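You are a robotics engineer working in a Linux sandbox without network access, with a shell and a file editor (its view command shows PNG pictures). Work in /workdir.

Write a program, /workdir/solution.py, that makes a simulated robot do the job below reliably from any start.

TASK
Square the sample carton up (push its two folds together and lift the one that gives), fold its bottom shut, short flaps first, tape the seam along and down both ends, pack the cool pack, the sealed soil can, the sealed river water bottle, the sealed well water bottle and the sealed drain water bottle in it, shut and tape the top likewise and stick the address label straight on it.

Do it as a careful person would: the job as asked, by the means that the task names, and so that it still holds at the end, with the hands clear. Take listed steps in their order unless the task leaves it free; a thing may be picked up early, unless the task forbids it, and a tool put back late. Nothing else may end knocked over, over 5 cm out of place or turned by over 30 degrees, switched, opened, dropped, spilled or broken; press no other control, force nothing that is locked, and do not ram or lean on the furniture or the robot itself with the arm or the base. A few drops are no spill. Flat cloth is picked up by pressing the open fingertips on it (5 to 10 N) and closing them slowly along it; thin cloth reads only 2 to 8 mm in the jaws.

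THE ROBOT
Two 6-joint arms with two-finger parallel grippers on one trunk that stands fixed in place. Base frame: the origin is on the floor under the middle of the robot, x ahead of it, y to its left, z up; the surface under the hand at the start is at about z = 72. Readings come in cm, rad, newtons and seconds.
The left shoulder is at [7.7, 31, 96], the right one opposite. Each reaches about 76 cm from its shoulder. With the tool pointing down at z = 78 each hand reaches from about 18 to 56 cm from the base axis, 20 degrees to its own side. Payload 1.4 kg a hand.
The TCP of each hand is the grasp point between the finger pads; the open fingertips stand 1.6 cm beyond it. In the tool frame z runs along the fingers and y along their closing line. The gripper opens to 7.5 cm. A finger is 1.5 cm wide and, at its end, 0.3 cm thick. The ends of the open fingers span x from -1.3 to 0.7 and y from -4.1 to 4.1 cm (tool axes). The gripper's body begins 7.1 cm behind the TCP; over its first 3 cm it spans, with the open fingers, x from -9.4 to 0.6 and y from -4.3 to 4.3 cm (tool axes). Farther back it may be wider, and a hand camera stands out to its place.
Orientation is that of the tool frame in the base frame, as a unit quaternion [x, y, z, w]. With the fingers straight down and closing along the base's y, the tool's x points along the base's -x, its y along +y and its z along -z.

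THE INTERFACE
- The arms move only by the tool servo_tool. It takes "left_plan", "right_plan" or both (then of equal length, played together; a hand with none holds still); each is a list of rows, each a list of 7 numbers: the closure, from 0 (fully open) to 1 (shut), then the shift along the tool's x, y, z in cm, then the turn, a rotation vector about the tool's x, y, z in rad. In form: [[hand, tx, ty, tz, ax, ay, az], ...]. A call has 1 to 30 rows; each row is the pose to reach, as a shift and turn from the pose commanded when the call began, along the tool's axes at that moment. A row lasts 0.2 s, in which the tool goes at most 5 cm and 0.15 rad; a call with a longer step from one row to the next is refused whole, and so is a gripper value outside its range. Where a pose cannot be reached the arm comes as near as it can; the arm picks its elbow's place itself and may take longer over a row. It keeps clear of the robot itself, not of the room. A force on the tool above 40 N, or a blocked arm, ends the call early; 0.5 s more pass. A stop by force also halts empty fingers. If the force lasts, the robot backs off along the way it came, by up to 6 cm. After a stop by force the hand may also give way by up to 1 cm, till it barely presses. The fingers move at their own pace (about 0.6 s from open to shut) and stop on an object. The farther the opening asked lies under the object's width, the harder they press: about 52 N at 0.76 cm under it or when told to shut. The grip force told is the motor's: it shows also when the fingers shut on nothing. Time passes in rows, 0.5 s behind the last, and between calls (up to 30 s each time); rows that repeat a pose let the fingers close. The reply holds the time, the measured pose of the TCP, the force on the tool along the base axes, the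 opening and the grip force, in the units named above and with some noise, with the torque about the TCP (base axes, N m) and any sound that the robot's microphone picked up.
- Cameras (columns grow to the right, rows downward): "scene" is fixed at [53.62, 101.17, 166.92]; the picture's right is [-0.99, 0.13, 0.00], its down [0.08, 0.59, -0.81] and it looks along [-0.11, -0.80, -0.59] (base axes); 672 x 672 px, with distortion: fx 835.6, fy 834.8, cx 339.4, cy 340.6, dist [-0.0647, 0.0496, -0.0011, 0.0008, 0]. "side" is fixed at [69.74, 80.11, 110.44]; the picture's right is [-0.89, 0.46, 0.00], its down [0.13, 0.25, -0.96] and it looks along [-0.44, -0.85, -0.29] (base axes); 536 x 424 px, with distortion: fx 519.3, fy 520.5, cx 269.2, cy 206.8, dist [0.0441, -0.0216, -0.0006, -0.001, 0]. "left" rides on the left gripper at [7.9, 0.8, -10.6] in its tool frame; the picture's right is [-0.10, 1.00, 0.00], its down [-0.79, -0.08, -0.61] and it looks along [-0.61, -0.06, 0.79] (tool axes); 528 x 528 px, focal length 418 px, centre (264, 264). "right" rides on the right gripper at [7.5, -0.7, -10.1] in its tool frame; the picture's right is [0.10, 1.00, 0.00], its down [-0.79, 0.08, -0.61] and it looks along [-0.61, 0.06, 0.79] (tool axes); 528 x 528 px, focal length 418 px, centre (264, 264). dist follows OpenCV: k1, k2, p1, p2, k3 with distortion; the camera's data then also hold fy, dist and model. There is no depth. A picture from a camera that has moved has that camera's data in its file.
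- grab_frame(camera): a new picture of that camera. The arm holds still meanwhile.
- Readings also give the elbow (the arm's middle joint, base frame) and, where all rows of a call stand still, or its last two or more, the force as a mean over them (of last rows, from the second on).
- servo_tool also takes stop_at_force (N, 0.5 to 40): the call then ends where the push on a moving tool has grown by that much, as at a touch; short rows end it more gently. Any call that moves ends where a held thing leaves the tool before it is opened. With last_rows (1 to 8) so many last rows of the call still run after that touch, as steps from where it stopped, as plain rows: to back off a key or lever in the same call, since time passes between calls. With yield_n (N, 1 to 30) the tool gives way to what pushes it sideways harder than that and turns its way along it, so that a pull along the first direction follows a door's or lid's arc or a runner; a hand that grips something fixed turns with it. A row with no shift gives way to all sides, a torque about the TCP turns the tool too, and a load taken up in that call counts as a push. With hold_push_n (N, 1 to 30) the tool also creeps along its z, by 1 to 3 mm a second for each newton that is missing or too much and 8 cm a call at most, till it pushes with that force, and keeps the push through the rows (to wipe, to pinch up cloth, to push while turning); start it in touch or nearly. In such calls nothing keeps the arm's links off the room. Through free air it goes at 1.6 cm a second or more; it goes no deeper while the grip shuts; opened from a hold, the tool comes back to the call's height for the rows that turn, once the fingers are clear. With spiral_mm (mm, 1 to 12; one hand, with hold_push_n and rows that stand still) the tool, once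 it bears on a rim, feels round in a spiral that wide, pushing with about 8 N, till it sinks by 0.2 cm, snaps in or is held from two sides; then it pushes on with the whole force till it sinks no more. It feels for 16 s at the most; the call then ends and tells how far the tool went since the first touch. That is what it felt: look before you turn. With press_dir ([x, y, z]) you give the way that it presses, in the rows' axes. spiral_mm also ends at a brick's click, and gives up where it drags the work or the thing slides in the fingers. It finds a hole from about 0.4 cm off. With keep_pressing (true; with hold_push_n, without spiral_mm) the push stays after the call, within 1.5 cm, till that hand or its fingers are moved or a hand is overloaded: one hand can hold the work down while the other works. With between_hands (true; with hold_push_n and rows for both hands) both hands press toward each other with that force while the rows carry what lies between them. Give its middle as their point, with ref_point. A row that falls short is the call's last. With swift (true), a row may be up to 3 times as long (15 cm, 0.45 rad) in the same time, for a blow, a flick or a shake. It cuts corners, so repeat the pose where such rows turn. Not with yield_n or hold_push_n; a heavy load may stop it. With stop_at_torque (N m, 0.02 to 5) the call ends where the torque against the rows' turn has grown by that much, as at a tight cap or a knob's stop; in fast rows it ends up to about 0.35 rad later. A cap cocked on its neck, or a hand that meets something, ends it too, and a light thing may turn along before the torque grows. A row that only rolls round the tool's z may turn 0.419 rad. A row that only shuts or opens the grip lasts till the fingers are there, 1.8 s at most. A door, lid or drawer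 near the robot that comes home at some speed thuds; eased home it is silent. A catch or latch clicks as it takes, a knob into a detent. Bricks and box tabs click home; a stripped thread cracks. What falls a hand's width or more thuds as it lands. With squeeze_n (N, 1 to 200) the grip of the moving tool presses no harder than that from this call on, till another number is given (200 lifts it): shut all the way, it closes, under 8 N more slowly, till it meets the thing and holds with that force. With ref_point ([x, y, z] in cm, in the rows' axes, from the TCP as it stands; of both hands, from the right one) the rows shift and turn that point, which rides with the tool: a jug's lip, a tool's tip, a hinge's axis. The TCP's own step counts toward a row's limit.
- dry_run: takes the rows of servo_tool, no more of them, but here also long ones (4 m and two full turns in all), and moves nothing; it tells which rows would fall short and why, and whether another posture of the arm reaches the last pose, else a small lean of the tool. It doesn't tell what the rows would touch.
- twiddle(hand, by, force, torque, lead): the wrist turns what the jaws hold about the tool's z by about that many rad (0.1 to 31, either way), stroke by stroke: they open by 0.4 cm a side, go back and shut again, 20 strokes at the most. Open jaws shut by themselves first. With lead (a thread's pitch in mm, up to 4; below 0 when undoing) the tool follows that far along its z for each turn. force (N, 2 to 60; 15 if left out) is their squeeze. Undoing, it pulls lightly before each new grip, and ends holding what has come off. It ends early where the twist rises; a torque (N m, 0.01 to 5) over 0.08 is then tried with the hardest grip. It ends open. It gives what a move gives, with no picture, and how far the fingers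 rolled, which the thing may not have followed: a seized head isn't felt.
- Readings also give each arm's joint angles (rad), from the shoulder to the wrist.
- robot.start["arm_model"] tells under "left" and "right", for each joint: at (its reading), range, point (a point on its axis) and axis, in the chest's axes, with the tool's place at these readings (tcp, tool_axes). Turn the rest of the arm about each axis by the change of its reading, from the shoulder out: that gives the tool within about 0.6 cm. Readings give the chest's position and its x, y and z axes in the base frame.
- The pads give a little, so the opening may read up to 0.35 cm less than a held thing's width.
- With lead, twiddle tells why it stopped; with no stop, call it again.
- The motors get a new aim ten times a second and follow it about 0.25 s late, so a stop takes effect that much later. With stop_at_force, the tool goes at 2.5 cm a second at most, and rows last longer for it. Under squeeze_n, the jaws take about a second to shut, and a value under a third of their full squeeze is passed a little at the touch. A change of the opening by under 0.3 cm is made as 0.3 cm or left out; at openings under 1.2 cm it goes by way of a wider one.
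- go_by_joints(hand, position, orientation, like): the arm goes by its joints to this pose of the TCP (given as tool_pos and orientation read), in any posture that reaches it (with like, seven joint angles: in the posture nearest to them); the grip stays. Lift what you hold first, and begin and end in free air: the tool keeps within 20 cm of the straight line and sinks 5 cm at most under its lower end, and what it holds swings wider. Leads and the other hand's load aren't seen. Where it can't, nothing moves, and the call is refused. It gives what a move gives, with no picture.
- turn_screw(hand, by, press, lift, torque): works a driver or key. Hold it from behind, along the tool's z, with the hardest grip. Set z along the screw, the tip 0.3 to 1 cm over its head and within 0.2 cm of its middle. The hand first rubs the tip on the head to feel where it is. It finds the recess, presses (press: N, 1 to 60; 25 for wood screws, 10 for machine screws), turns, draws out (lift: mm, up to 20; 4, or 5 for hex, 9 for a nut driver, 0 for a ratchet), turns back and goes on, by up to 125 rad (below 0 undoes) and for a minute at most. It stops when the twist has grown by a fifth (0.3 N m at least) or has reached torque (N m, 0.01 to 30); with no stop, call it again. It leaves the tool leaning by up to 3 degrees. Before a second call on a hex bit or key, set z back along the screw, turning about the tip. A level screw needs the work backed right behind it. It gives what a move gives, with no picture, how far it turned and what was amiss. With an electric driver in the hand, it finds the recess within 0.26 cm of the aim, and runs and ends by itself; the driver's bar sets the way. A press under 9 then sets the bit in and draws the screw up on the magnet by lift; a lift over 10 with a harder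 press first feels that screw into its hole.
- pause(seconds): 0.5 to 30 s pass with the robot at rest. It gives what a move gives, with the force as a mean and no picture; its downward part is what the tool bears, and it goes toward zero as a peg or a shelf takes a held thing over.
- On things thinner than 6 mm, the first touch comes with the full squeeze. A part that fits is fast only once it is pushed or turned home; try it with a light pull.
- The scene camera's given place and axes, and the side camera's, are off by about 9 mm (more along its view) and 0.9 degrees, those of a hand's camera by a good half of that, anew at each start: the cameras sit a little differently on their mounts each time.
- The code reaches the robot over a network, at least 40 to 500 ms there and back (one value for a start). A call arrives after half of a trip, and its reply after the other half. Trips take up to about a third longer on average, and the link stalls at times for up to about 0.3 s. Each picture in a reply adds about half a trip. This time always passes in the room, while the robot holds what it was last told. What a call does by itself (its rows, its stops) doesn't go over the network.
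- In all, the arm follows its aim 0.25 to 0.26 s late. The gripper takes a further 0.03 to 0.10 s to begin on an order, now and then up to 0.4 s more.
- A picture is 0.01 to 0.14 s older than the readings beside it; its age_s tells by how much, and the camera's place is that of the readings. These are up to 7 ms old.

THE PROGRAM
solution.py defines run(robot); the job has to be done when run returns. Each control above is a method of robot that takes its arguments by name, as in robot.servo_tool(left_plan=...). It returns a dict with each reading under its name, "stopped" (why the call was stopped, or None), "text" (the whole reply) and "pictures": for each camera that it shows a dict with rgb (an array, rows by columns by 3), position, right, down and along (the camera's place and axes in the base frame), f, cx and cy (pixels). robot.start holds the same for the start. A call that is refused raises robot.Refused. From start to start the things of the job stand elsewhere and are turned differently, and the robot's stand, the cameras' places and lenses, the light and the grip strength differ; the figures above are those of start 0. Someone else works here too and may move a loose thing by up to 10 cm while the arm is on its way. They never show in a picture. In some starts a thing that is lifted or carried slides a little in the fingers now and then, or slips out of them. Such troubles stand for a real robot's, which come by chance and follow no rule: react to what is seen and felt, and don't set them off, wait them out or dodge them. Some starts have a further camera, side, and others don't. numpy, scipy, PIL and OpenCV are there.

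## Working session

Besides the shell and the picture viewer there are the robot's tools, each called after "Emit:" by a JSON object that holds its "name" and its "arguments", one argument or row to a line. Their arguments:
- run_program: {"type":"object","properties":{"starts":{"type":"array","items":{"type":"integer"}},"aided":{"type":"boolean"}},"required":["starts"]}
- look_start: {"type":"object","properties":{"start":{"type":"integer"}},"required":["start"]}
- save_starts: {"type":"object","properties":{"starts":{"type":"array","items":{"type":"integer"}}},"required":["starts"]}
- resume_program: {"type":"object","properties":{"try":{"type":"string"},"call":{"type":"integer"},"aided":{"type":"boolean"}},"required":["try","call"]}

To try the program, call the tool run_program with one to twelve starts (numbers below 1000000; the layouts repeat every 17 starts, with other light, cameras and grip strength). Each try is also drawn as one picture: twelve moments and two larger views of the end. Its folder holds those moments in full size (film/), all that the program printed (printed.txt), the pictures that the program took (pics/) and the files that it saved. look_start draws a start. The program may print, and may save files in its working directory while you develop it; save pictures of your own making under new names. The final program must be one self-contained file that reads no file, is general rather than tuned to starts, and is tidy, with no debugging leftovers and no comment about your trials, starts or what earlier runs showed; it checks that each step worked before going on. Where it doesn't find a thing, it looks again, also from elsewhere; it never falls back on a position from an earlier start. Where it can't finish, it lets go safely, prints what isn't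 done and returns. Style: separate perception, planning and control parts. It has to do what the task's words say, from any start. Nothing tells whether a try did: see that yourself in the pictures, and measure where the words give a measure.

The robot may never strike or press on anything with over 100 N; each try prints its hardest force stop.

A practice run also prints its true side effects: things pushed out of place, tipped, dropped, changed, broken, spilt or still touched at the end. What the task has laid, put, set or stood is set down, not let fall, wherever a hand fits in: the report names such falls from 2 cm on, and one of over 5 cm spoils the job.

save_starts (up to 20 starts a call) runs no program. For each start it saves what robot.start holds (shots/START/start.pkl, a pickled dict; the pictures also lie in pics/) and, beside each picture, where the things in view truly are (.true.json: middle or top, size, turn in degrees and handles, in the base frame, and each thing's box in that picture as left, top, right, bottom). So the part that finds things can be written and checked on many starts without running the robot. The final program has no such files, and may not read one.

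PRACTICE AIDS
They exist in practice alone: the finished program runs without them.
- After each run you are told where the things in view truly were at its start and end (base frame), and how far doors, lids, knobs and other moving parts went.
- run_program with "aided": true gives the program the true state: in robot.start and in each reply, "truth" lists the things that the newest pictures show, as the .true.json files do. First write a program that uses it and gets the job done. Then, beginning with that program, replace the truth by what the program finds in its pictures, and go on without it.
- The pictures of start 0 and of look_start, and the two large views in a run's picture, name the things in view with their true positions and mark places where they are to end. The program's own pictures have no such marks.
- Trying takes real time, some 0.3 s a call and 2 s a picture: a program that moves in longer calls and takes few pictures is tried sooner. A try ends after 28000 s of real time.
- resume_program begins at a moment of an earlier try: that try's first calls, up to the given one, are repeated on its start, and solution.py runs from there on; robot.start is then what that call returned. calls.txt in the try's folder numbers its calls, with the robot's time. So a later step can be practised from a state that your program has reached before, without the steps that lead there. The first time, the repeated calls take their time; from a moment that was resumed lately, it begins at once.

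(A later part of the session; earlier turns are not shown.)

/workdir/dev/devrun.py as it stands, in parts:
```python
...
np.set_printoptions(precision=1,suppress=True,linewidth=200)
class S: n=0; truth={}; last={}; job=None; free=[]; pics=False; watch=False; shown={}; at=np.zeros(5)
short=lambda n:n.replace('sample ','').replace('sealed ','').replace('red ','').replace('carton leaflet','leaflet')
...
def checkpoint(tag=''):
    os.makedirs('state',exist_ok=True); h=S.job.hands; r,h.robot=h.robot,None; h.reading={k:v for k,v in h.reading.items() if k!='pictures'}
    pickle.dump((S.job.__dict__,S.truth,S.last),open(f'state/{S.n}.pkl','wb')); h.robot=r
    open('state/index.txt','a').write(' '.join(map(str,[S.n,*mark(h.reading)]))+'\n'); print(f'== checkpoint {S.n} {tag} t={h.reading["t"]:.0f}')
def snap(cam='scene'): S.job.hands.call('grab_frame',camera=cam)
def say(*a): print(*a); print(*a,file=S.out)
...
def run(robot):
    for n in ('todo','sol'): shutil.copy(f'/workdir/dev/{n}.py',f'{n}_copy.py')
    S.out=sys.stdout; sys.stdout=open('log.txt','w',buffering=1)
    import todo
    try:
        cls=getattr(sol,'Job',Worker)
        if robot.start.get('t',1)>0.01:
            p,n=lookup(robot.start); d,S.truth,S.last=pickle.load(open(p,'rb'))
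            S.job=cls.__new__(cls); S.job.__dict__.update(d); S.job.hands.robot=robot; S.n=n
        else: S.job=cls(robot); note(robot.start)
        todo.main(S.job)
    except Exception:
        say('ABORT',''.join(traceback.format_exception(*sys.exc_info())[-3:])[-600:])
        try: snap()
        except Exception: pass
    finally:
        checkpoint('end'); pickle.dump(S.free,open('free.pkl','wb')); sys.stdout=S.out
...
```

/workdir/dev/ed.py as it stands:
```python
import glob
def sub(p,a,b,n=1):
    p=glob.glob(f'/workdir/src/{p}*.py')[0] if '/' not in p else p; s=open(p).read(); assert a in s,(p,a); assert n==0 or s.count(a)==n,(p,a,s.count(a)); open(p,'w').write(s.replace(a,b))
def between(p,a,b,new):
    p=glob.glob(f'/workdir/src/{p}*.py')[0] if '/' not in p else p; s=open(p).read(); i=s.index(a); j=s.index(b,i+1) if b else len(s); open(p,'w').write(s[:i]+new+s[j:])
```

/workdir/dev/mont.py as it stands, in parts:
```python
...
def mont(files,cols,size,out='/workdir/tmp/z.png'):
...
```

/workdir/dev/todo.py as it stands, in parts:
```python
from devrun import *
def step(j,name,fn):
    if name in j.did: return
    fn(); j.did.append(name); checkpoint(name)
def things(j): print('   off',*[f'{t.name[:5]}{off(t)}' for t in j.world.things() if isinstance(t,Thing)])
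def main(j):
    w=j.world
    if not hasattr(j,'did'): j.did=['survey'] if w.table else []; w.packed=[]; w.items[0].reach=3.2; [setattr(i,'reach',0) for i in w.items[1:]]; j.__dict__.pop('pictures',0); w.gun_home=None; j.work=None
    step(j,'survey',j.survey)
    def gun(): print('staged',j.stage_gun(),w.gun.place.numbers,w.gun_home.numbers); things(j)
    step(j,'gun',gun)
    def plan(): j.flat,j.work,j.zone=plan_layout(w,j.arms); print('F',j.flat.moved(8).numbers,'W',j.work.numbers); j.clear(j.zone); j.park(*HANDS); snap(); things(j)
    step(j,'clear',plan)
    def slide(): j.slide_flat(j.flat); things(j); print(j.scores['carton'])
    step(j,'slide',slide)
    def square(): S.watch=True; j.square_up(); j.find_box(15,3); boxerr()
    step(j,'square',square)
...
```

View /workdir/runs/105_start0/film.png

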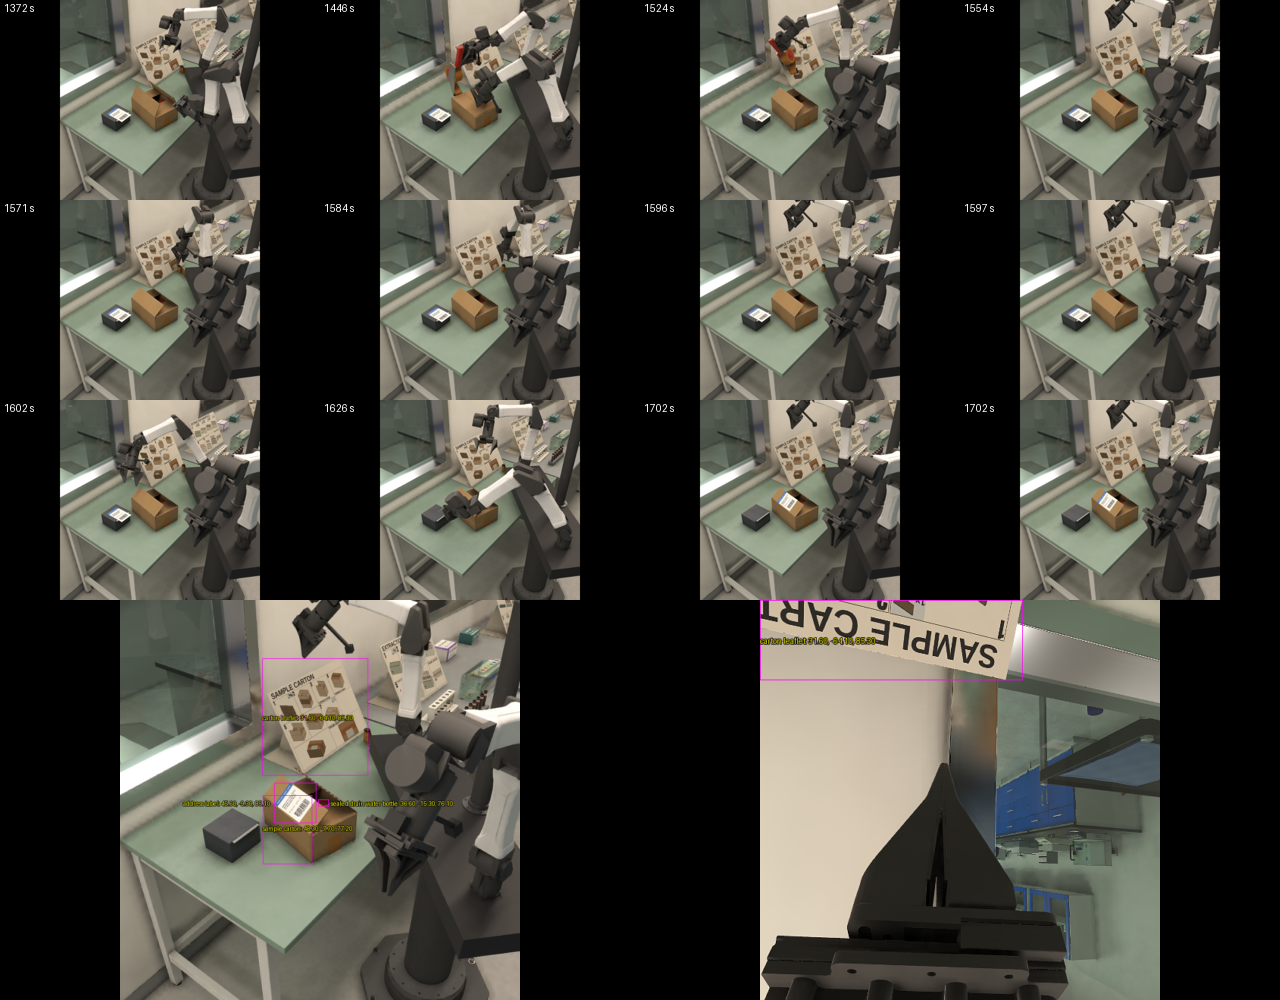

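```bash
cd /workdir; dev/lq 104_start0 70 170; ls runs/104_start0/film runs/104_start0/pics | tail -42 | tr '\n' ' '; cat dev/mont.py
```

```text
resume (np.float64(0.04690415759823751), '/workdir/runs/103_start0/state/541.pkl', 541)
#542 approach:2163 L 42,-6,95 e-0.4,0.0,-1.4 a2 g5.6 
   T [48.4, -7.8, 77.2] yaw -59 tilt 90 | Bb=90 Bt=27 Bw=90 Fb=90 Ft=26 Lb=90 Lt=84 Lw=90 Rb=90 Rt=84 Rw=90
#543 approach:2163 L 42,-6,95 e-0.1,0.2,-1.0 a1 g5.6 
#546 shut_longs:2661 L 42,-6,90 e-0.2,0.3,-0.2 a1 g5.6 | R 36,-18,88 e0.2,0.2,0.1 a1 g0.0 
#547 shut_longs:2662 L 37,-7,83 e0.8,-0.8,0.3 a2 g5.6 F-0,-0,-7 | R 40,-16,83 e0.2,0.4,0.0 a1 g0.0 F0,0,-7 
   T [48.4, -7.8, 77.2] yaw -59 tilt 90 | Bt=90 Ft=90 Lt=90 Rt=90
#548 bear_down:731 L 37,-7,83 e0.6,-0.8,0.3 a2 g5.6 F0,0,-12 
   box  [ 40.5 -12.2 -59.8  91.4  90.   90.6  90.   90.9] err [-0.8 -0.2 -0.8  1.6  0.   0.7  0.   0.6] (np.float64(0.987012987012987), 2)
== checkpoint 553 shut2 t=1407
#560 take_gun:2727 R -4,-53,86 e0.2,-0.5,0.0 a1 g2.2 | roller 29.1,-47.3,5.4 
   off leafl[-1.  -0.2 -1. ] addre[-0.7 -0.4 -0.4] tape [-0.5  0.6 -0.8]
== checkpoint 561 take2 t=1423
#562 tape_seam:2780 R 43,-52,112 e0.4,0.3,-0.4 a1 g2.2 | roller 23.0,-8.3,17.9 
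#563 tape_seam:2780 R 51,-26,96 e0.3,0.5,-0.4 a1 g2.2 | roller 16.6,0.3,-5.6 
#564 tape_seam:2780 R 51,-26,96 e0.1,-0.1,-0.4 a0 g2.2 | roller 17.2,-0.1,-5.6 
#565 roll:2742 R 49,-22,96 e-0.1,-0.1,-0.1 a1 g2.2 F-3,5,0 | roller 12.8,-0.0,-5.3  heard: rip, snap, rip
#566 roll:2742 R 49,-22,101 e0.0,-0.3,-0.4 a1 g2.2 F-2,3,0 | roller 12.8,-0.3,-0.6  heard: rip, rip
#567 roll:2742 R 49,-22,102 e-0.2,0.4,0.0 a2 g2.2 F-1,2,0 | roller 11.9,0.1,0.8 
#568 roll:2742 R 49,-22,103 e-0.3,0.5,-0.2 a2 g2.2 F-1,2,0 | roller 11.5,0.1,1.1 
#569 roll:2742 R 49,-22,103 e-0.7,1.0,-0.6 a4 g2.2 F-1,2,0 | roller 10.5,-0.3,1.3 
#570 roll:2742 R 48,-20,103 e-0.0,-0.1,0.1 a1 g2.2 F0,0,-6 | roller 10.5,0.1,1.3  heard: rip
#571 roll:2742 R 44,-14,103 e0.2,-0.7,0.1 a2 g2.2 F0,0,-6 | roller 4.6,0.1,1.4  heard: rip, rip
#573 tape_seam:2784 L 43,-5,82 e-0.1,-0.1,0.5 a1 g0.0 F0,0,-3 
#574 bear_down:731 L 43,-5,82 e-0.1,-0.1,0.6 a1 g0.0 F0,0,-12 
#575 roll:2742 R 35,2,94 e0.3,-0.9,0.7 a3 g2.2 F0,0,-6 | roller 1.2,-0.3,0.7  heard: rip, rip
#576 roll:2742 R 31,8,91 e0.4,-0.7,0.1 a2 g2.2 F0,0,-6 | roller -3.5,-0.0,0.8  heard: rip
#577 roll:2742 R 28,13,91 e0.3,-0.5,0.4 a2 g2.2 F0,0,-6 | roller -9.5,0.1,0.9  heard: rip, rip
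#578 roll:2742 R 28,14,91 e0.4,-0.7,0.5 a2 g2.2 F0,0,-6 | roller -10.3,0.1,0.9  heard: rip
#579 roll:2742 R 28,14,91 e0.4,-0.8,0.5 a2 g2.2 F0,0,-6 | roller -10.8,0.0,1.0 
#580 roll:2742 R 27,15,91 e0.4,-0.7,0.5 a2 g2.2 F0,0,-6 | roller -11.5,0.1,0.9 
#581 roll:2742 R 27,15,91 e-0.2,0.1,0.2 a7 g2.2 F0,0,-6 | roller -13.8,0.5,-1.0 
#582 roll:2742 R 27,15,90 e-0.2,0.1,0.3 a4 g2.2 F3,-5,0 | roller -13.8,0.3,-1.8  heard: rip
#583 roll:2742 R 29,12,91 e0.3,-0.7,0.3 a1 g2.2 F3,-5,0 | roller -13.0,-0.1,-4.8  heard: rip
#584 roll:2742 R 30,10,93 e0.0,-0.3,0.3 a1 g2.2 F3,-5,0 | roller -12.8,0.1,-5.0 
#585 roll:2742 R 31,9,94 e0.2,-0.3,0.3 a1 g2.2 F3,-5,0 | roller -12.7,0.1,-4.9 
#586 roll:2742 R 31,8,94 e-0.0,-0.2,0.3 a1 g2.2 F3,-5,0 | roller -12.7,0.1,-4.8  heard: snap
#587 roll:2742 R 30,10,94 e0.3,-0.4,0.6 a1 g2.2 | roller -15.8,0.3,-4.8 
#590 tape_seam:2793 R 30,10,104 e0.2,-0.4,0.2 a1 g2.2 | roller -15.6,0.1,5.1 
   off leafl[-1.  -0.2 -1. ] addre[-0.7 -0.4 -0.4] tape [-28.6 -58.   39.2]
== checkpoint 591 tape2 t=1517
#592 lay_gun:2732 R 45,-44,100 e0.4,0.4,-0.1 a0 g2.2 | roller 23.0,-21.3,2.4 
#593 lay_gun:2732 R -2,-55,86 e0.8,-0.1,-0.3 a1 g2.2 | roller 28.6,-42.7,4.1 
#594 lay_gun:2732 R -4,-53,86 e0.5,-0.3,-0.2 a1 g2.2 | roller 29.2,-46.9,5.1 
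#595 lay_gun:2732 R -4,-53,86 e0.2,-0.0,-0.1 a0 g2.2 | roller 28.8,-47.2,5.3 
#596 lay_gun:2733 R -4,-53,75 e0.0,0.2,0.0 a0 g2.2 | roller 28.5,-47.1,-5.1 
#597 lay_gun:2734 R -4,-53,72 e1.0,-0.1,0.7 a3 g2.2 F0,0,-4 | roller 29.2,-46.7,-6.1 
#598 release_gun:2688 R -4,-53,72 e0.7,-0.8,0.8 a4 g4.4 
   off leafl[-1.  -0.2 -1. ] addre[-0.7 -0.4 -0.4] tape [-2.4  0.1  0.2]
== checkpoint 602 lay2 t=1553
ABORT   File "/workdir/dev/sol.py", line 2716, in return_gun
    self.find(world.gun, [RIGHT])
    ~~~~~~~~~^^^^^^^^^^^^^^^^^^^^
  File "/workdir/dev/sol.py", line 2279, in find
    raise Setback(f'the {thing.name} is not to be seen')
sol.Setback: the tape gun is not to be seen

== checkpoint 608 end t=1563
runs/104_start0/film: 00_1306s.png 01_1378s.png 02_1399s.png 03_1400s.png 04_1414s.png 05_1423s.png 06_1499s.png 07_1517s.png 08_1553s.png 09_1554s.png 10_1564s.png 11_1564s.png  runs/104_start0/pics: 617_right.json 617_right.png 627_scene.json 627_scene.png 628_scene.json 628_scene.png 630_right.json 630_right.png 633_scene.json 633_scene.png 634_right.json 634_right.png 638_scene.json 638_scene.png 669_scene.json 669_scene.png 680_scene.json 680_scene.png 681_scene.json 681_scene.png 683_right.json 683_right.png 685_right.json 685_right.png 686_scene.json 686_scene.png import sys,glob,cv2,numpy as np,os
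# usage: mont.py run cols size patterns...
def mont(files,cols,size,out='/workdir/tmp/z.png'):
    ims=[]
    for f in files:
        im=cv2.imread(f) if isinstance(f,str) else f
        sc=size/max(im.shape[:2]); im=cv2.resize(im,None,fx=sc,fy=sc,interpolation=cv2.INTER_AREA if sc<1 else cv2.INTER_CUBIC)
        o=np.zeros((size,size,3),np.uint8); o[:im.shape[0],:im.shape[1]]=im[:size,:size]
        if isinstance(f,str): cv2.putText(o,os.path.basename(f)[:-4],(4,16),0,.55,(0,255,255),2)
        ims.append(o)
    while len(ims)%cols: ims.append(ims[0]*0)
    cv2.imwrite(out,np.vstack([np.hstack(ims[i:i+cols]) for i in range(0,len(ims),cols)]))
if __name__=='__main__':
    run=sorted(glob.glob(f'/workdir/runs/{sys.argv[1]}*'))[-1]; fs=[]
    for p in sys.argv[4:] or ['*']:
        fs+=[f for f in sorted(glob.glob(f'{run}/pics/{p}*.png')) if '000_' not in f or p.startswith('000')]
    print(run,len(fs)); mont(fs,int(sys.argv[2]),int(sys.argv[3]))
```

View /workdir/runs/104_start0/film.png

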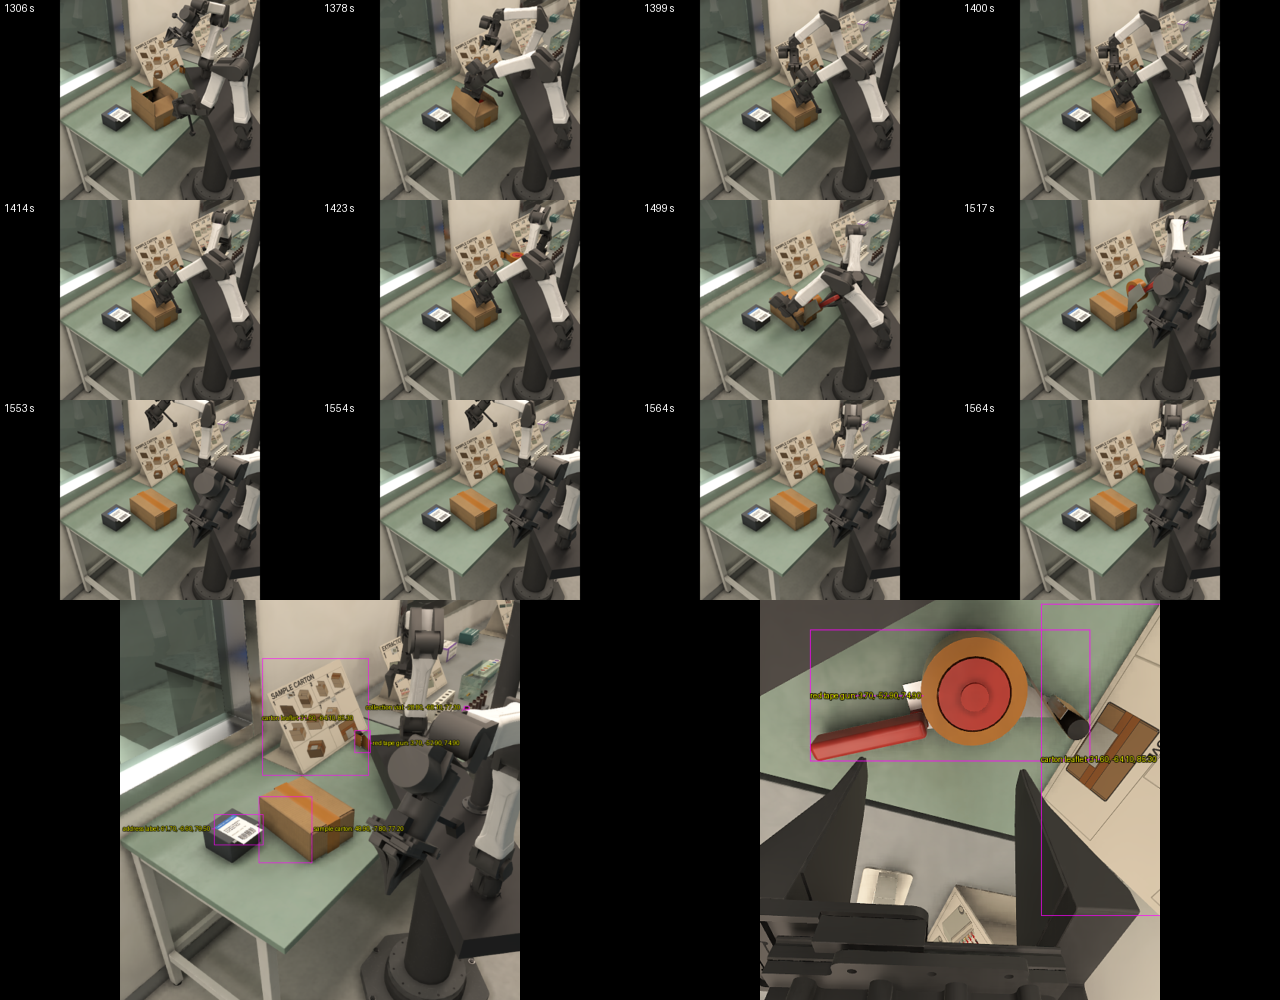

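```bash
cd /workdir; ls runs/105_start0/film; python3 - <<'E'
import sys; sys.path.insert(0,'dev')
from mont import *
r='runs/105_start0/'
f=sorted(glob.glob(r+'film/*'))
c=lambda p:cv2.imread(p)[200:480,120:400]
mont([c(f[1]),c(f[2]),r+'pics/703_right.png',r+'pics/706_right.png',r+'pics/717_left.png',r+'pics/743_right.png'],3,500)
E
tail -90 runs/105_start0/calls.txt | head -30 | cut -c1-150
```

```text
00_1372s.png
01_1446s.png
02_1524s.png
03_1554s.png
04_1571s.png
05_1584s.png
06_1596s.png
07_1597s.png
08_1602s.png
09_1626s.png
10_1702s.png
11_1702s.png
576 1480.2 s servo_tool
577 1483.0 s servo_tool
578 1484.7 s servo_tool
579 1486.1 s servo_tool
580 1487.5 s servo_tool
581 1488.9 s servo_tool
582 1491.9 s servo_tool
583 1494.5 s servo_tool
584 1497.2 s servo_tool
585 1499.0 s servo_tool
586 1500.8 s servo_tool
587 1503.6 s servo_tool
588 1509.1 s servo_tool
589 1514.2 s servo_tool
590 1516.6 s servo_tool
591 1516.9 s grab_frame
592 1524.1 s servo_tool
593 1530.9 s servo_tool
594 1532.5 s servo_tool
595 1533.7 s servo_tool
596 1536.5 s servo_tool
597 1540.3 s servo_tool
598 1541.9 s servo_tool
599 1543.9 s servo_tool
600 1550.8 s servo_tool
601 1552.8 s servo_tool
602 1553.2 s grab_frame
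603 1554.2 s grab_frame
604 1561.2 s servo_tool
605 1561.5 s grab_frame
```

View /workdir/tmp/z.png

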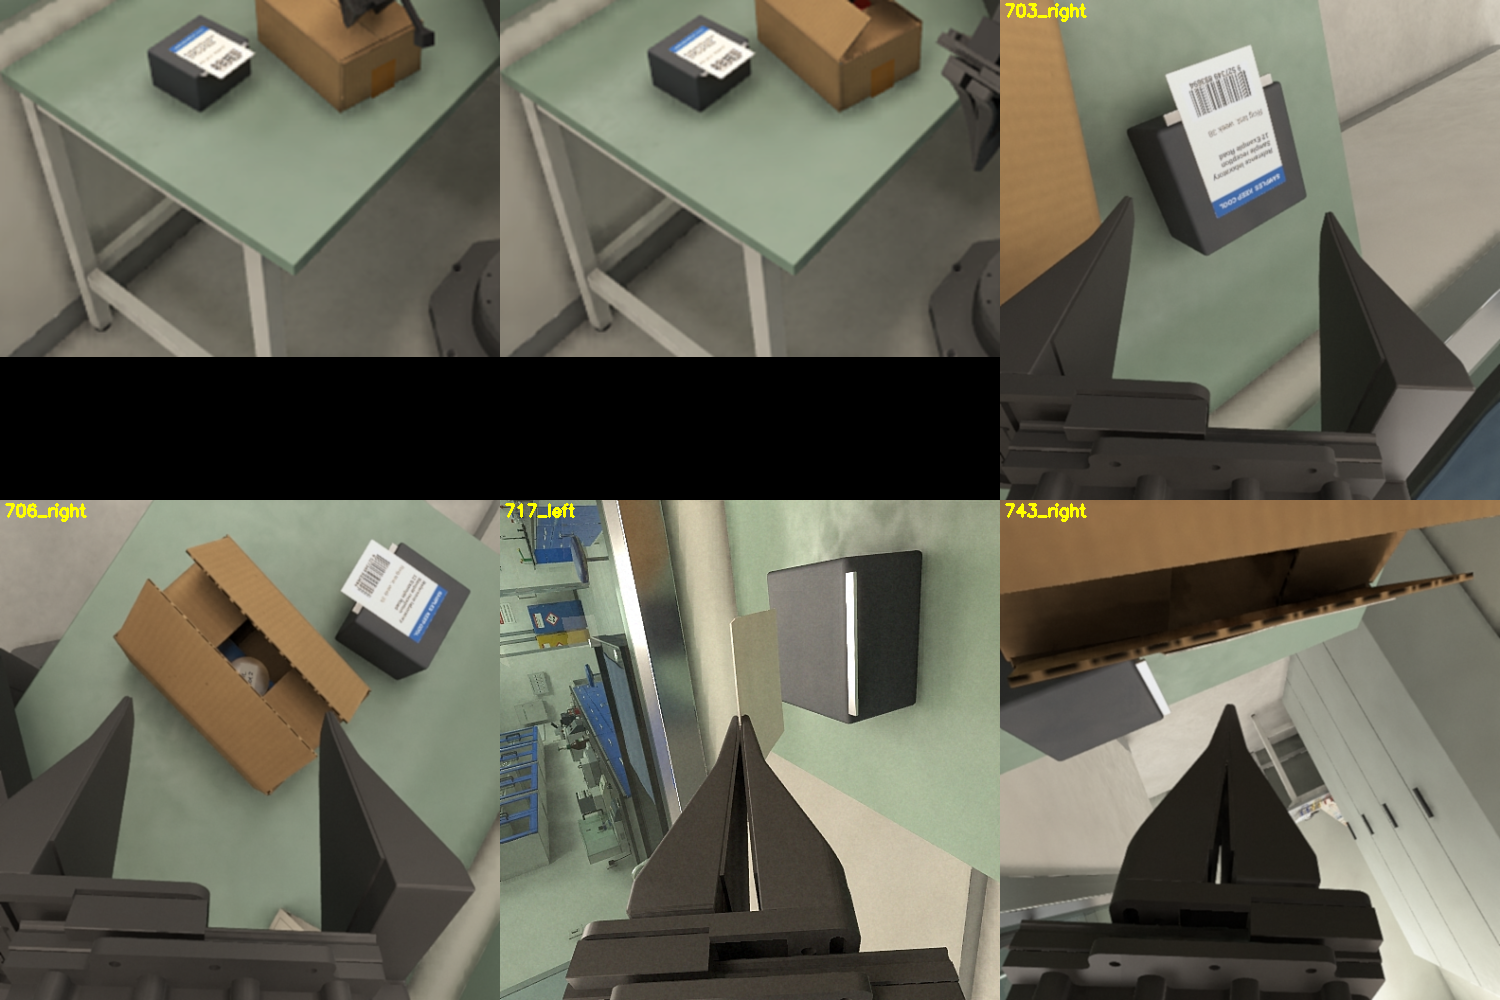

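```bash
cd /workdir; rm tmp/z.png; python3 - <<'E'
import sys; sys.path.insert(0,'dev')
from mont import *
f=sorted(glob.glob('runs/105_start0/film/*')); g=sorted(glob.glob('runs/104_start0/film/*'))
print(cv2.imread(f[1]).shape)
c=lambda p:cv2.imread(p)[20:270,130:380]
mont([c(f[1]),c(f[2]),c(g[6]),c(g[7])],4,450)
E
sed -n '/^def roller_at/,/^def taping_sph/p;/^TAPE_DOWN/,/^def in_hand/p' src/f_motions.py; ls runs/105_start0
```

```text
(400, 640, 3)
TAPE_DOWN = 5.2
START_LEAN, EDGE_LEAN, END_LEAN, CUT_LEAN = 10, 78, 54, 34
END_U = HALF_LENGTH + BOARD / 2
ROLLER_U = END_U + ROLLER_RADIUS
HANDOVER_U = 3.5                         # from here on the tape holds the flaps


def in_hand(grip, points):
def roller_at(box, u, height, force=ZERO, lean=None):
    """The hand when the roller's middle is here, over the seam; the handle leans the way it goes."""
    if lean is None:
        lean = np.interp(u, (-4, HANDOVER_U), (np.interp(height, (-TAPE_DOWN, 0), (END_LEAN, EDGE_LEAN)), START_LEAN))
    axes = box.place.rot @ np.array([sin(lean) * X - cos(lean) * Z, cos(lean) * X + sin(lean) * Z, -Y]).T
    target = Target.tip(box.place.at(u, 0, box.top + height), axes @ GUN_GRIP.rot, 0, HELD_ROLLER)
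    return target.pushing(box.place.rot @ force, at=HELD_ROLLER)


def tape_seam(box):
    return [roller_at(box, *stop) for stop in (
        (ROLLER_U + 3, -TAPE_DOWN), (ROLLER_U, 4), (HANDOVER_U, 1), (-2, 1), (-7, 1), (-ROLLER_U, 1),
        (-ROLLER_U, -2), (-ROLLER_U, -TAPE_DOWN), (-ROLLER_U - 1, -TAPE_DOWN, ZERO, CUT_LEAN))]


def taping_spheres(arm, box):
calls.txt
film
film.png
free.pkl
log.txt
pics
printed.txt
sol_copy.py
solution.py
state
todo_copy.py
```

View /workdir/tmp/z.png

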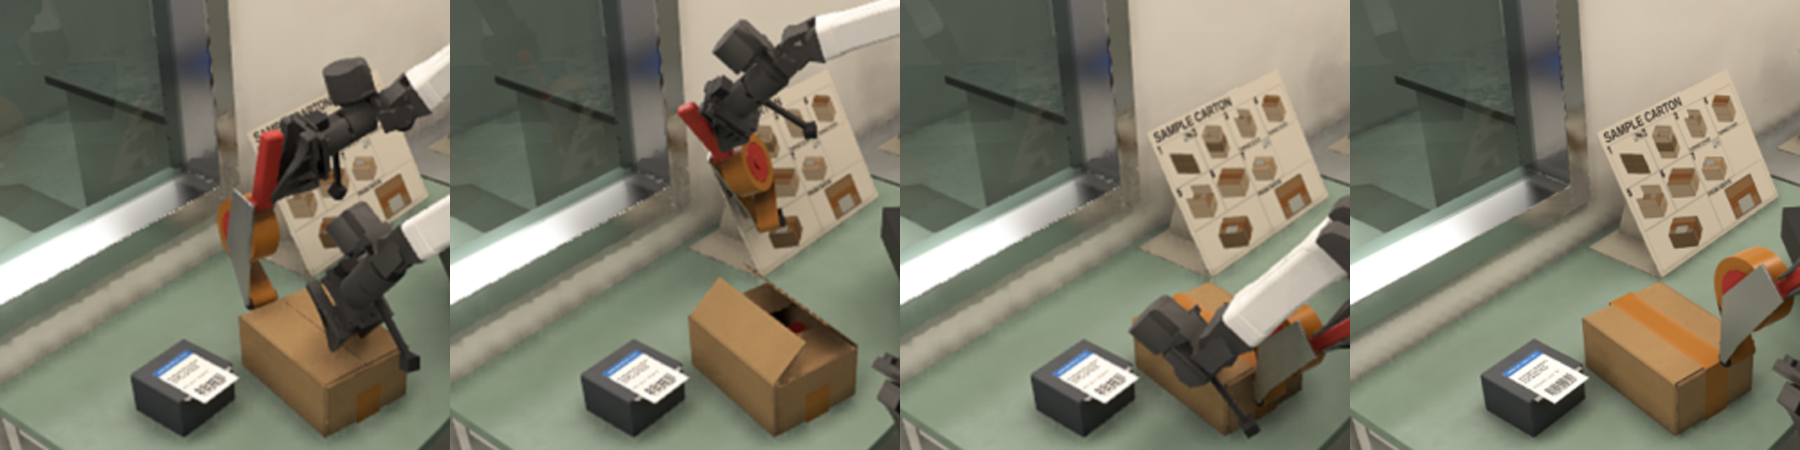

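```bash
cd /workdir/dev; python3 - <<'E'
from ed import *
sub('./todo.py',"""    fn(); j.did.append(name); checkpoint(name)
""","""    fn(); j.did.append(name); checkpoint(name)
    if name==STOP: raise Done
""")
sub('./todo.py',"from devrun import *\n","from devrun import *\nSTOP='tape2'\n")
sub('./devrun.py',"class S:","class Done(BaseException): pass\nclass S:")
sub('./devrun.py',"    except Exception:\n        say('ABORT'","    except Done: pass\n    except Exception:\n        say('ABORT'")
E
cd ..; grep -h "heard" runs/09[0-2]_start0/log.txt runs/08*/log.txt | grep -n "roller 1[23]\.[0-9],.*,-5\|snap" | cut -c1-150 | head -20; sed -n 560,572p runs/105_start0/calls.txt | tr '\n' ';'
```

```text
1:#251 roll:2673 R 50,-23,104 e-0.2,0.3,-0.0 a1 g2.2 F-3,5,0 | roller 12.5,-0.1,-5.2  heard: rip
12:#273 roll:2673 R 32,8,102 e-0.2,-0.2,-0.0 a2 g2.2 F3,-5,0 | roller -12.9,-0.1,-5.3  heard: snap
13:#251 roll:2673 R 50,-23,104 e-0.1,0.2,0.2 a1 g2.2 F-3,5,0 | roller 12.4,0.1,-5.0  heard: rip
16:#256 tape_seam:2694 L 43,-3,92 e0.5,0.2,0.2 a1 g0.0  heard: snap
19:#251 roll:2674 R 50,-23,104 e-0.2,0.3,0.1 a1 g2.2 F-3,5,0 | roller 12.5,0.1,-5.1  heard: rip
29:#270 roll:2674 R 33,8,102 e-0.3,-0.0,0.1 a2 g2.2 F3,-5,0 | roller -12.6,-0.1,-5.0  heard: snap
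560 1422.7 s servo_tool;561 1423.2 s grab_frame;562 1430.6 s servo_tool;563 1435.8 s servo_tool;564 1437.0 s servo_tool;565 1442.4 s servo_tool;566 1446.0 s servo_tool;567 1447.7 s servo_tool;568 1449.1 s servo_tool;569 1450.5 s servo_tool;570 1453.7 s servo_tool;571 1457.9 s servo_tool;572 1464.3 s servo_tool;
```

Emit:
{"name": "resume_program", "arguments": {
  "try": "104_start0",
  "call": 561,
  "aided": true
}}

```text
start 0: the program ran to its end; ended at 1515 s after 28 calls; force stops 0; side effects: pk gun is still touched; picture: runs/106_start0/film.png
truly, at the start (base frame, cm): sample carton middle [33.1, -17.5, 72.2], turned -135.0 degrees; cool pack middle [42.3, 8.6, 73.2], turned 6.0 degrees; sample carton inside top [29.9, -14.4, 80.3], turned -135.0 degrees; sealed soil can middle [56.1, 17.0, 73.6], turned 168.0 degrees; sealed river water bottle middle [47.8, 19.6, 75.8], turned -160.0 degrees; sealed well water bottle middle [51.8, 4.6, 75.8], turned -162.0 degrees; sealed drain water bottle middle [63.6, 8.0, 75.8], turned 31.0 degrees; address label middle [61.7, -6.6, 79.5], turned -135.0 degrees; sample carton left top flap middle [41.8, -21.2, 72.8], turned to 0.0 degrees (shut 90.0, open 0.0); sample carton front top flap middle [39.5, -24.0, 72.2], turned to 0.0 degrees (shut 90.0, open 0.0); sample carton left wall middle [35.6, -15.1, 72.8], turned to 2.0 degrees (shut 90.0, open 0.0); sample carton back top flap middle [28.2, -35.3, 73.1], turned to 0.0 degrees (shut 90.0, open 0.0); sample carton left bottom flap middle [29.4, -8.9, 72.8], turned to 0.0 degrees (shut 90.0, open 0.0); sample carton back wall middle [21.8, -28.8, 73.1], turned to 178.0 degrees (shut 90.0, open 0.0); sample carton front bottom flap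 middle [26.6, -11.1, 72.2], turned to 0.0 degrees (shut 90.0, open 0.0); sample carton back bottom flap middle [15.3, -22.4, 73.1], turned to 0.0 degrees (shut 90.0, open 0.0)
truly, at the end (base frame, cm): sample carton middle [48.8, -7.7, 77.2], turned -56.0 degrees; address label middle [61.7, -6.6, 79.5], turned -135.0 degrees; red tape gun middle [30.0, 5.0, 101.6], turned -54.0 degrees; sample carton left top flap middle [37.7, -5.9, 81.9], turned to 89.7 degrees (shut 90.0, open 0.0); sample carton left wall middle [35.5, -2.6, 77.2], turned to 89.9 degrees (shut 90.0, open 0.0); sample carton front top flap middle [45.4, -10.0, 82.3], turned to 90.0 degrees (shut 90.0, open 0.0); sample carton back top flap middle [38.5, -14.6, 82.3], turned to 90.0 degrees (shut 90.0, open 0.0); sample carton back wall middle [35.2, -16.8, 77.2], turned to 90.1 degrees (shut 90.0, open 0.0)
truly, parts that move: sample carton left top flap turns from 90 (shut) to 0 (open) degrees: 0 at the start, 0 to 90 on the way, 89.7 at the end; sample carton front top flap turns from 90 (shut) to 0 (open) degrees: 0 at the start, 0 to 90 on the way, 90 at the end; sample carton left wall turns from 90 (shut) to 0 (open) degrees: 2 at the start, 2 to 89.9 on the way, 89.9 at the end; sample carton back top flap turns from 90 (shut) to 0 (open) degrees: 0 at the start, 0 to 90.3 on the way, 90 at the end; sample carton left bottom flap turns from 90 (shut) to 0 (open) degrees: 0 at the start, 0 to 89.7 on the way, 89.7 at the end; sample carton back wall turns from 90 (shut) to 0 (open) degrees: 178 at the start, 90.1 to 178 on the way, 90.1 at the end; sample carton front bottom flap turns from 90 (shut) to 0 (open) degrees: 0 at the start, 0 to 90 on the way, 90 at the end; sample carton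 back bottom flap turns from 90 (shut) to 0 (open) degrees: 0 at the start, 0 to 0 on the way, 0 at the end
```

```bash
cd /workdir; dev/lq 106_start0 40 150
```

```text
resume (np.float64(0.05223983154643318), '/workdir/runs/104_start0/state/561.pkl', 561)
#562 tape_seam:2832 R 39,-48,118 e0.4,0.5,0.3 a1 g2.2 | roller 30.8,-15.4,17.1 
#563 tape_seam:2832 R 51,-26,96 e0.4,0.7,-0.2 a1 g2.2 | roller 16.5,0.6,-5.4 
#564 tape_seam:2832 R 51,-26,96 e0.1,-0.1,-0.1 a0 g2.2 | roller 17.2,-0.0,-5.3 
#565 roll:2794 R 49,-22,96 e-0.1,-0.2,-0.2 a1 g2.2 F-3,5,0 | roller 13.0,-0.2,-5.4  heard: rip
#566 roll:2794 R 49,-22,101 e-0.0,0.1,0.1 a1 g2.2 F-2,3,0 | roller 12.5,0.1,-0.1  heard: rip
#567 roll:2794 R 49,-22,102 e-0.4,0.7,-0.1 a3 g2.2 F-1,2,0 | roller 11.1,0.0,0.7 
#568 roll:2794 R 48,-20,103 e-0.0,-0.3,-0.4 a1 g2.2 F0,0,-6 | roller 10.6,-0.3,0.8  heard: rip
#569 roll:2794 R 44,-14,102 e0.3,-0.9,-0.0 a2 g2.2 F0,0,-6 | roller 5.0,-0.3,0.8  heard: rip, rip
#571 tape_seam:2836 L 43,-5,82 e-0.2,-0.1,0.5 a1 g0.0 F0,0,-3 
#572 bear_down:731 L 43,-5,82 e-0.1,-0.2,0.6 a1 g0.0 F0,0,-12 
#573 roll:2794 R 35,2,94 e0.4,-0.8,0.7 a4 g2.2 F0,0,-6 | roller 1.4,-0.3,0.6  heard: rip, rip
#574 roll:2794 R 31,8,91 e0.5,-0.7,0.1 a1 g2.2 F0,0,-6 | roller -3.3,0.0,0.6  heard: rip
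#575 roll:2794 R 28,13,91 e0.6,-0.6,0.3 a1 g2.2 F0,0,-6 | roller -9.2,0.2,0.8  heard: rip, rip
#576 roll:2794 R 28,14,91 e0.7,-0.3,0.3 a1 g2.2 F0,0,-6 | roller -10.3,0.4,0.9  heard: rip
#577 roll:2794 R 28,14,91 e0.7,-0.4,0.3 a1 g2.2 F0,0,-6 | roller -10.9,0.4,0.9 
#578 roll:2794 R 27,15,91 e0.5,-0.3,0.4 a1 g2.2 F0,0,-6 | roller -11.7,0.3,0.8 
#579 roll:2794 R 27,15,91 e0.2,-0.1,-0.6 a7 g2.2 F0,0,-6 | roller -13.5,0.5,-2.0 
#580 roll:2794 R 27,15,90 e0.2,0.0,0.3 a2 g2.2 F3,-5,0 | roller -13.3,0.5,-1.4  heard: rip
#581 roll:2794 R 29,12,91 e0.3,-0.4,0.3 a1 g2.2 F3,-5,0 | roller -12.7,0.2,-4.8  heard: rip
#582 roll:2794 R 30,10,93 e0.0,-0.1,0.0 a1 g2.2 F3,-5,0 | roller -12.5,0.1,-5.2 
#583 roll:2794 R 31,9,94 e0.2,-0.2,0.1 a1 g2.2 F3,-5,0 | roller -12.4,0.1,-5.1 
#584 roll:2794 R 31,8,94 e0.0,-0.0,0.1 a1 g2.2 F3,-5,0 | roller -12.5,0.2,-5.0  heard: snap
#585 roll:2794 R 30,10,94 e0.4,-0.5,0.5 a1 g2.2 | roller -15.2,0.3,-4.7 
#588 tape_seam:2845 R 30,10,104 e0.4,-0.5,-0.1 a0 g2.2 | roller -15.0,0.1,5.0 
   off leafl[-1.  -0.2 -1. ] addre[-0.7 -0.4 -0.4] tape [-28.7 -57.8  41.2]
== checkpoint 589 tape2 t=1514
== checkpoint 589 end t=1514
```

```bash
cd /workdir/dev; python3 - <<'E'
from ed import *
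sub('./todo.py',"def main(j):\n    w=j.world\n","def main(j):\n    w=j.world\n    if os.path.exists('/workdir/dev/once.py'): exec(open('/workdir/dev/once.py').read(),{**globals(),'j':j,'w':w,'hands':j.hands})\n")
E
cat > once.py <<'E'
hands.reading=hands.robot.start
print(hands.robot.start['text'][-300:])
for c in ('scene','side','right','left'): snap(c)
raise Done
E
```

```text
(no output)
```

Emit:
{"name": "resume_program", "arguments": {
  "try": "104_start0",
  "call": 571,
  "aided": true
}}

```text
start 0: the program ran to its end; ended at 1460 s after 4 calls; force stops 0; side effects: pk carton back top is still touched; pk carton front top is still touched; pk gun is still touched; picture: runs/107_start0/film.png
truly, at the start (base frame, cm): sample carton middle [33.1, -17.5, 72.2], turned -135.0 degrees; cool pack middle [42.3, 8.6, 73.2], turned 6.0 degrees; sample carton inside top [29.9, -14.4, 80.3], turned -135.0 degrees; sealed soil can middle [56.1, 17.0, 73.6], turned 168.0 degrees; sealed river water bottle middle [47.8, 19.6, 75.8], turned -160.0 degrees; sealed well water bottle middle [51.8, 4.6, 75.8], turned -162.0 degrees; sealed drain water bottle middle [63.6, 8.0, 75.8], turned 31.0 degrees; address label middle [61.7, -6.6, 79.5], turned -135.0 degrees; sample carton left top flap middle [41.8, -21.2, 72.8], turned to 0.0 degrees (shut 90.0, open 0.0); sample carton front top flap middle [39.5, -24.0, 72.2], turned to 0.0 degrees (shut 90.0, open 0.0); sample carton left wall middle [35.6, -15.1, 72.8], turned to 2.0 degrees (shut 90.0, open 0.0); sample carton back top flap middle [28.2, -35.3, 73.1], turned to 0.0 degrees (shut 90.0, open 0.0); sample carton left bottom flap middle [29.4, -8.9, 72.8], turned to 0.0 degrees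 (shut 90.0, open 0.0); sample carton back wall middle [21.8, -28.8, 73.1], turned to 178.0 degrees (shut 90.0, open 0.0); sample carton front bottom flap middle [26.6, -11.1, 72.2], turned to 0.0 degrees (shut 90.0, open 0.0); sample carton back bottom flap middle [15.3, -22.4, 73.1], turned to 0.0 degrees (shut 90.0, open 0.0)
truly, at the end (base frame, cm): sample carton middle [48.4, -7.8, 77.2], turned -59.0 degrees; sealed well water bottle middle [45.6, -20.4, 76.5], turned 173.0 degrees; address label middle [61.7, -6.6, 79.5], turned -135.0 degrees; sample carton left top flap middle [37.4, -5.4, 81.9], turned to 90.0 degrees (shut 90.0, open 0.0); sample carton back top flap middle [37.8, -14.1, 82.3], turned to 90.3 degrees (shut 90.0, open 0.0); red tape gun middle [43.4, -18.5, 98.6], turned -47.0 degrees; sample carton front top flap middle [44.9, -9.9, 82.3], turned to 89.9 degrees (shut 90.0, open 0.0); sample carton left wall middle [35.3, -1.9, 77.2], turned to 89.9 degrees (shut 90.0, open 0.0); sample carton back wall middle [34.3, -16.1, 77.2], turned to 90.1 degrees (shut 90.0, open 0.0); sample carton right top flap middle [45.2, -18.5, 81.9], turned to 90.0 degrees (shut 90.0, open 0.0); label feeder middle [63.6, -8.4, 75.7], turned -135.0 degrees
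truly, parts that move: sample carton left top flap turns from 90 (shut) to 0 (open) degrees: 0 at the start, 0 to 90 on the way, 90 at the end; sample carton front top flap turns from 90 (shut) to 0 (open) degrees: 0 at the start, 0 to 89.9 on the way, 89.9 at the end; sample carton left wall turns from 90 (shut) to 0 (open) degrees: 2 at the start, 2 to 89.9 on the way, 89.9 at the end; sample carton back top flap turns from 90 (shut) to 0 (open) degrees: 0 at the start, 0 to 90.3 on the way, 90.3 at the end; sample carton left bottom flap turns from 90 (shut) to 0 (open) degrees: 0 at the start, 0 to 0 on the way, 0 at the end; sample carton back wall turns from 90 (shut) to 0 (open) degrees: 178 at the start, 90.1 to 178 on the way, 90.1 at the end; sample carton front bottom flap turns from 90 (shut) to 0 (open) degrees: 0 at the start, 0 to 0 on the way, 0 at the end; sample carton back bottom flap turns from 90 (shut) to 0 (open) degrees: 0 at the start, 0 to 0 on the way, 0 at the end
```

```bash
cd /workdir; head -12 runs/107_start0/log.txt | cut -c1-200; rm tmp/z.png; python3 - <<'E'
import sys; sys.path.insert(0,'dev')
from mont import *
f=sorted(glob.glob('runs/107_start0/pics/6*png')); print(f)
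i=lambda k:cv2.imread([x for x in f if k in x][-1])
mont([i('scene')[230:480,170:420],i('side'),i('right'),i('left')],4,450)
E
```

```text
resume (np.float64(13.623450333891197), '/workdir/runs/102_start0/state/528.pkl', 528)
e: 52.2
right_joint angles: [0.368, -0.328, 0.0, 2.452, -0.307, 1.485, -0.272]
right_elbow: [-0.08, -32.4, 121.0]
right joints allow a turn about the tool's z of: [2.269, -1.745]
chest position: [-0.0, 0.01, 96.0]
chest axes: [[1.0, 0.0, 0.0001], [0.0, 1.0, 0.0], [-0.0001, 0.0, 1.0]]
heard: rip, rip
== checkpoint 532 end t=1458
['runs/107_start0/pics/652_scene.png', 'runs/107_start0/pics/653_side.png', 'runs/107_start0/pics/654_right.png', 'runs/107_start0/pics/655_left.png']
```

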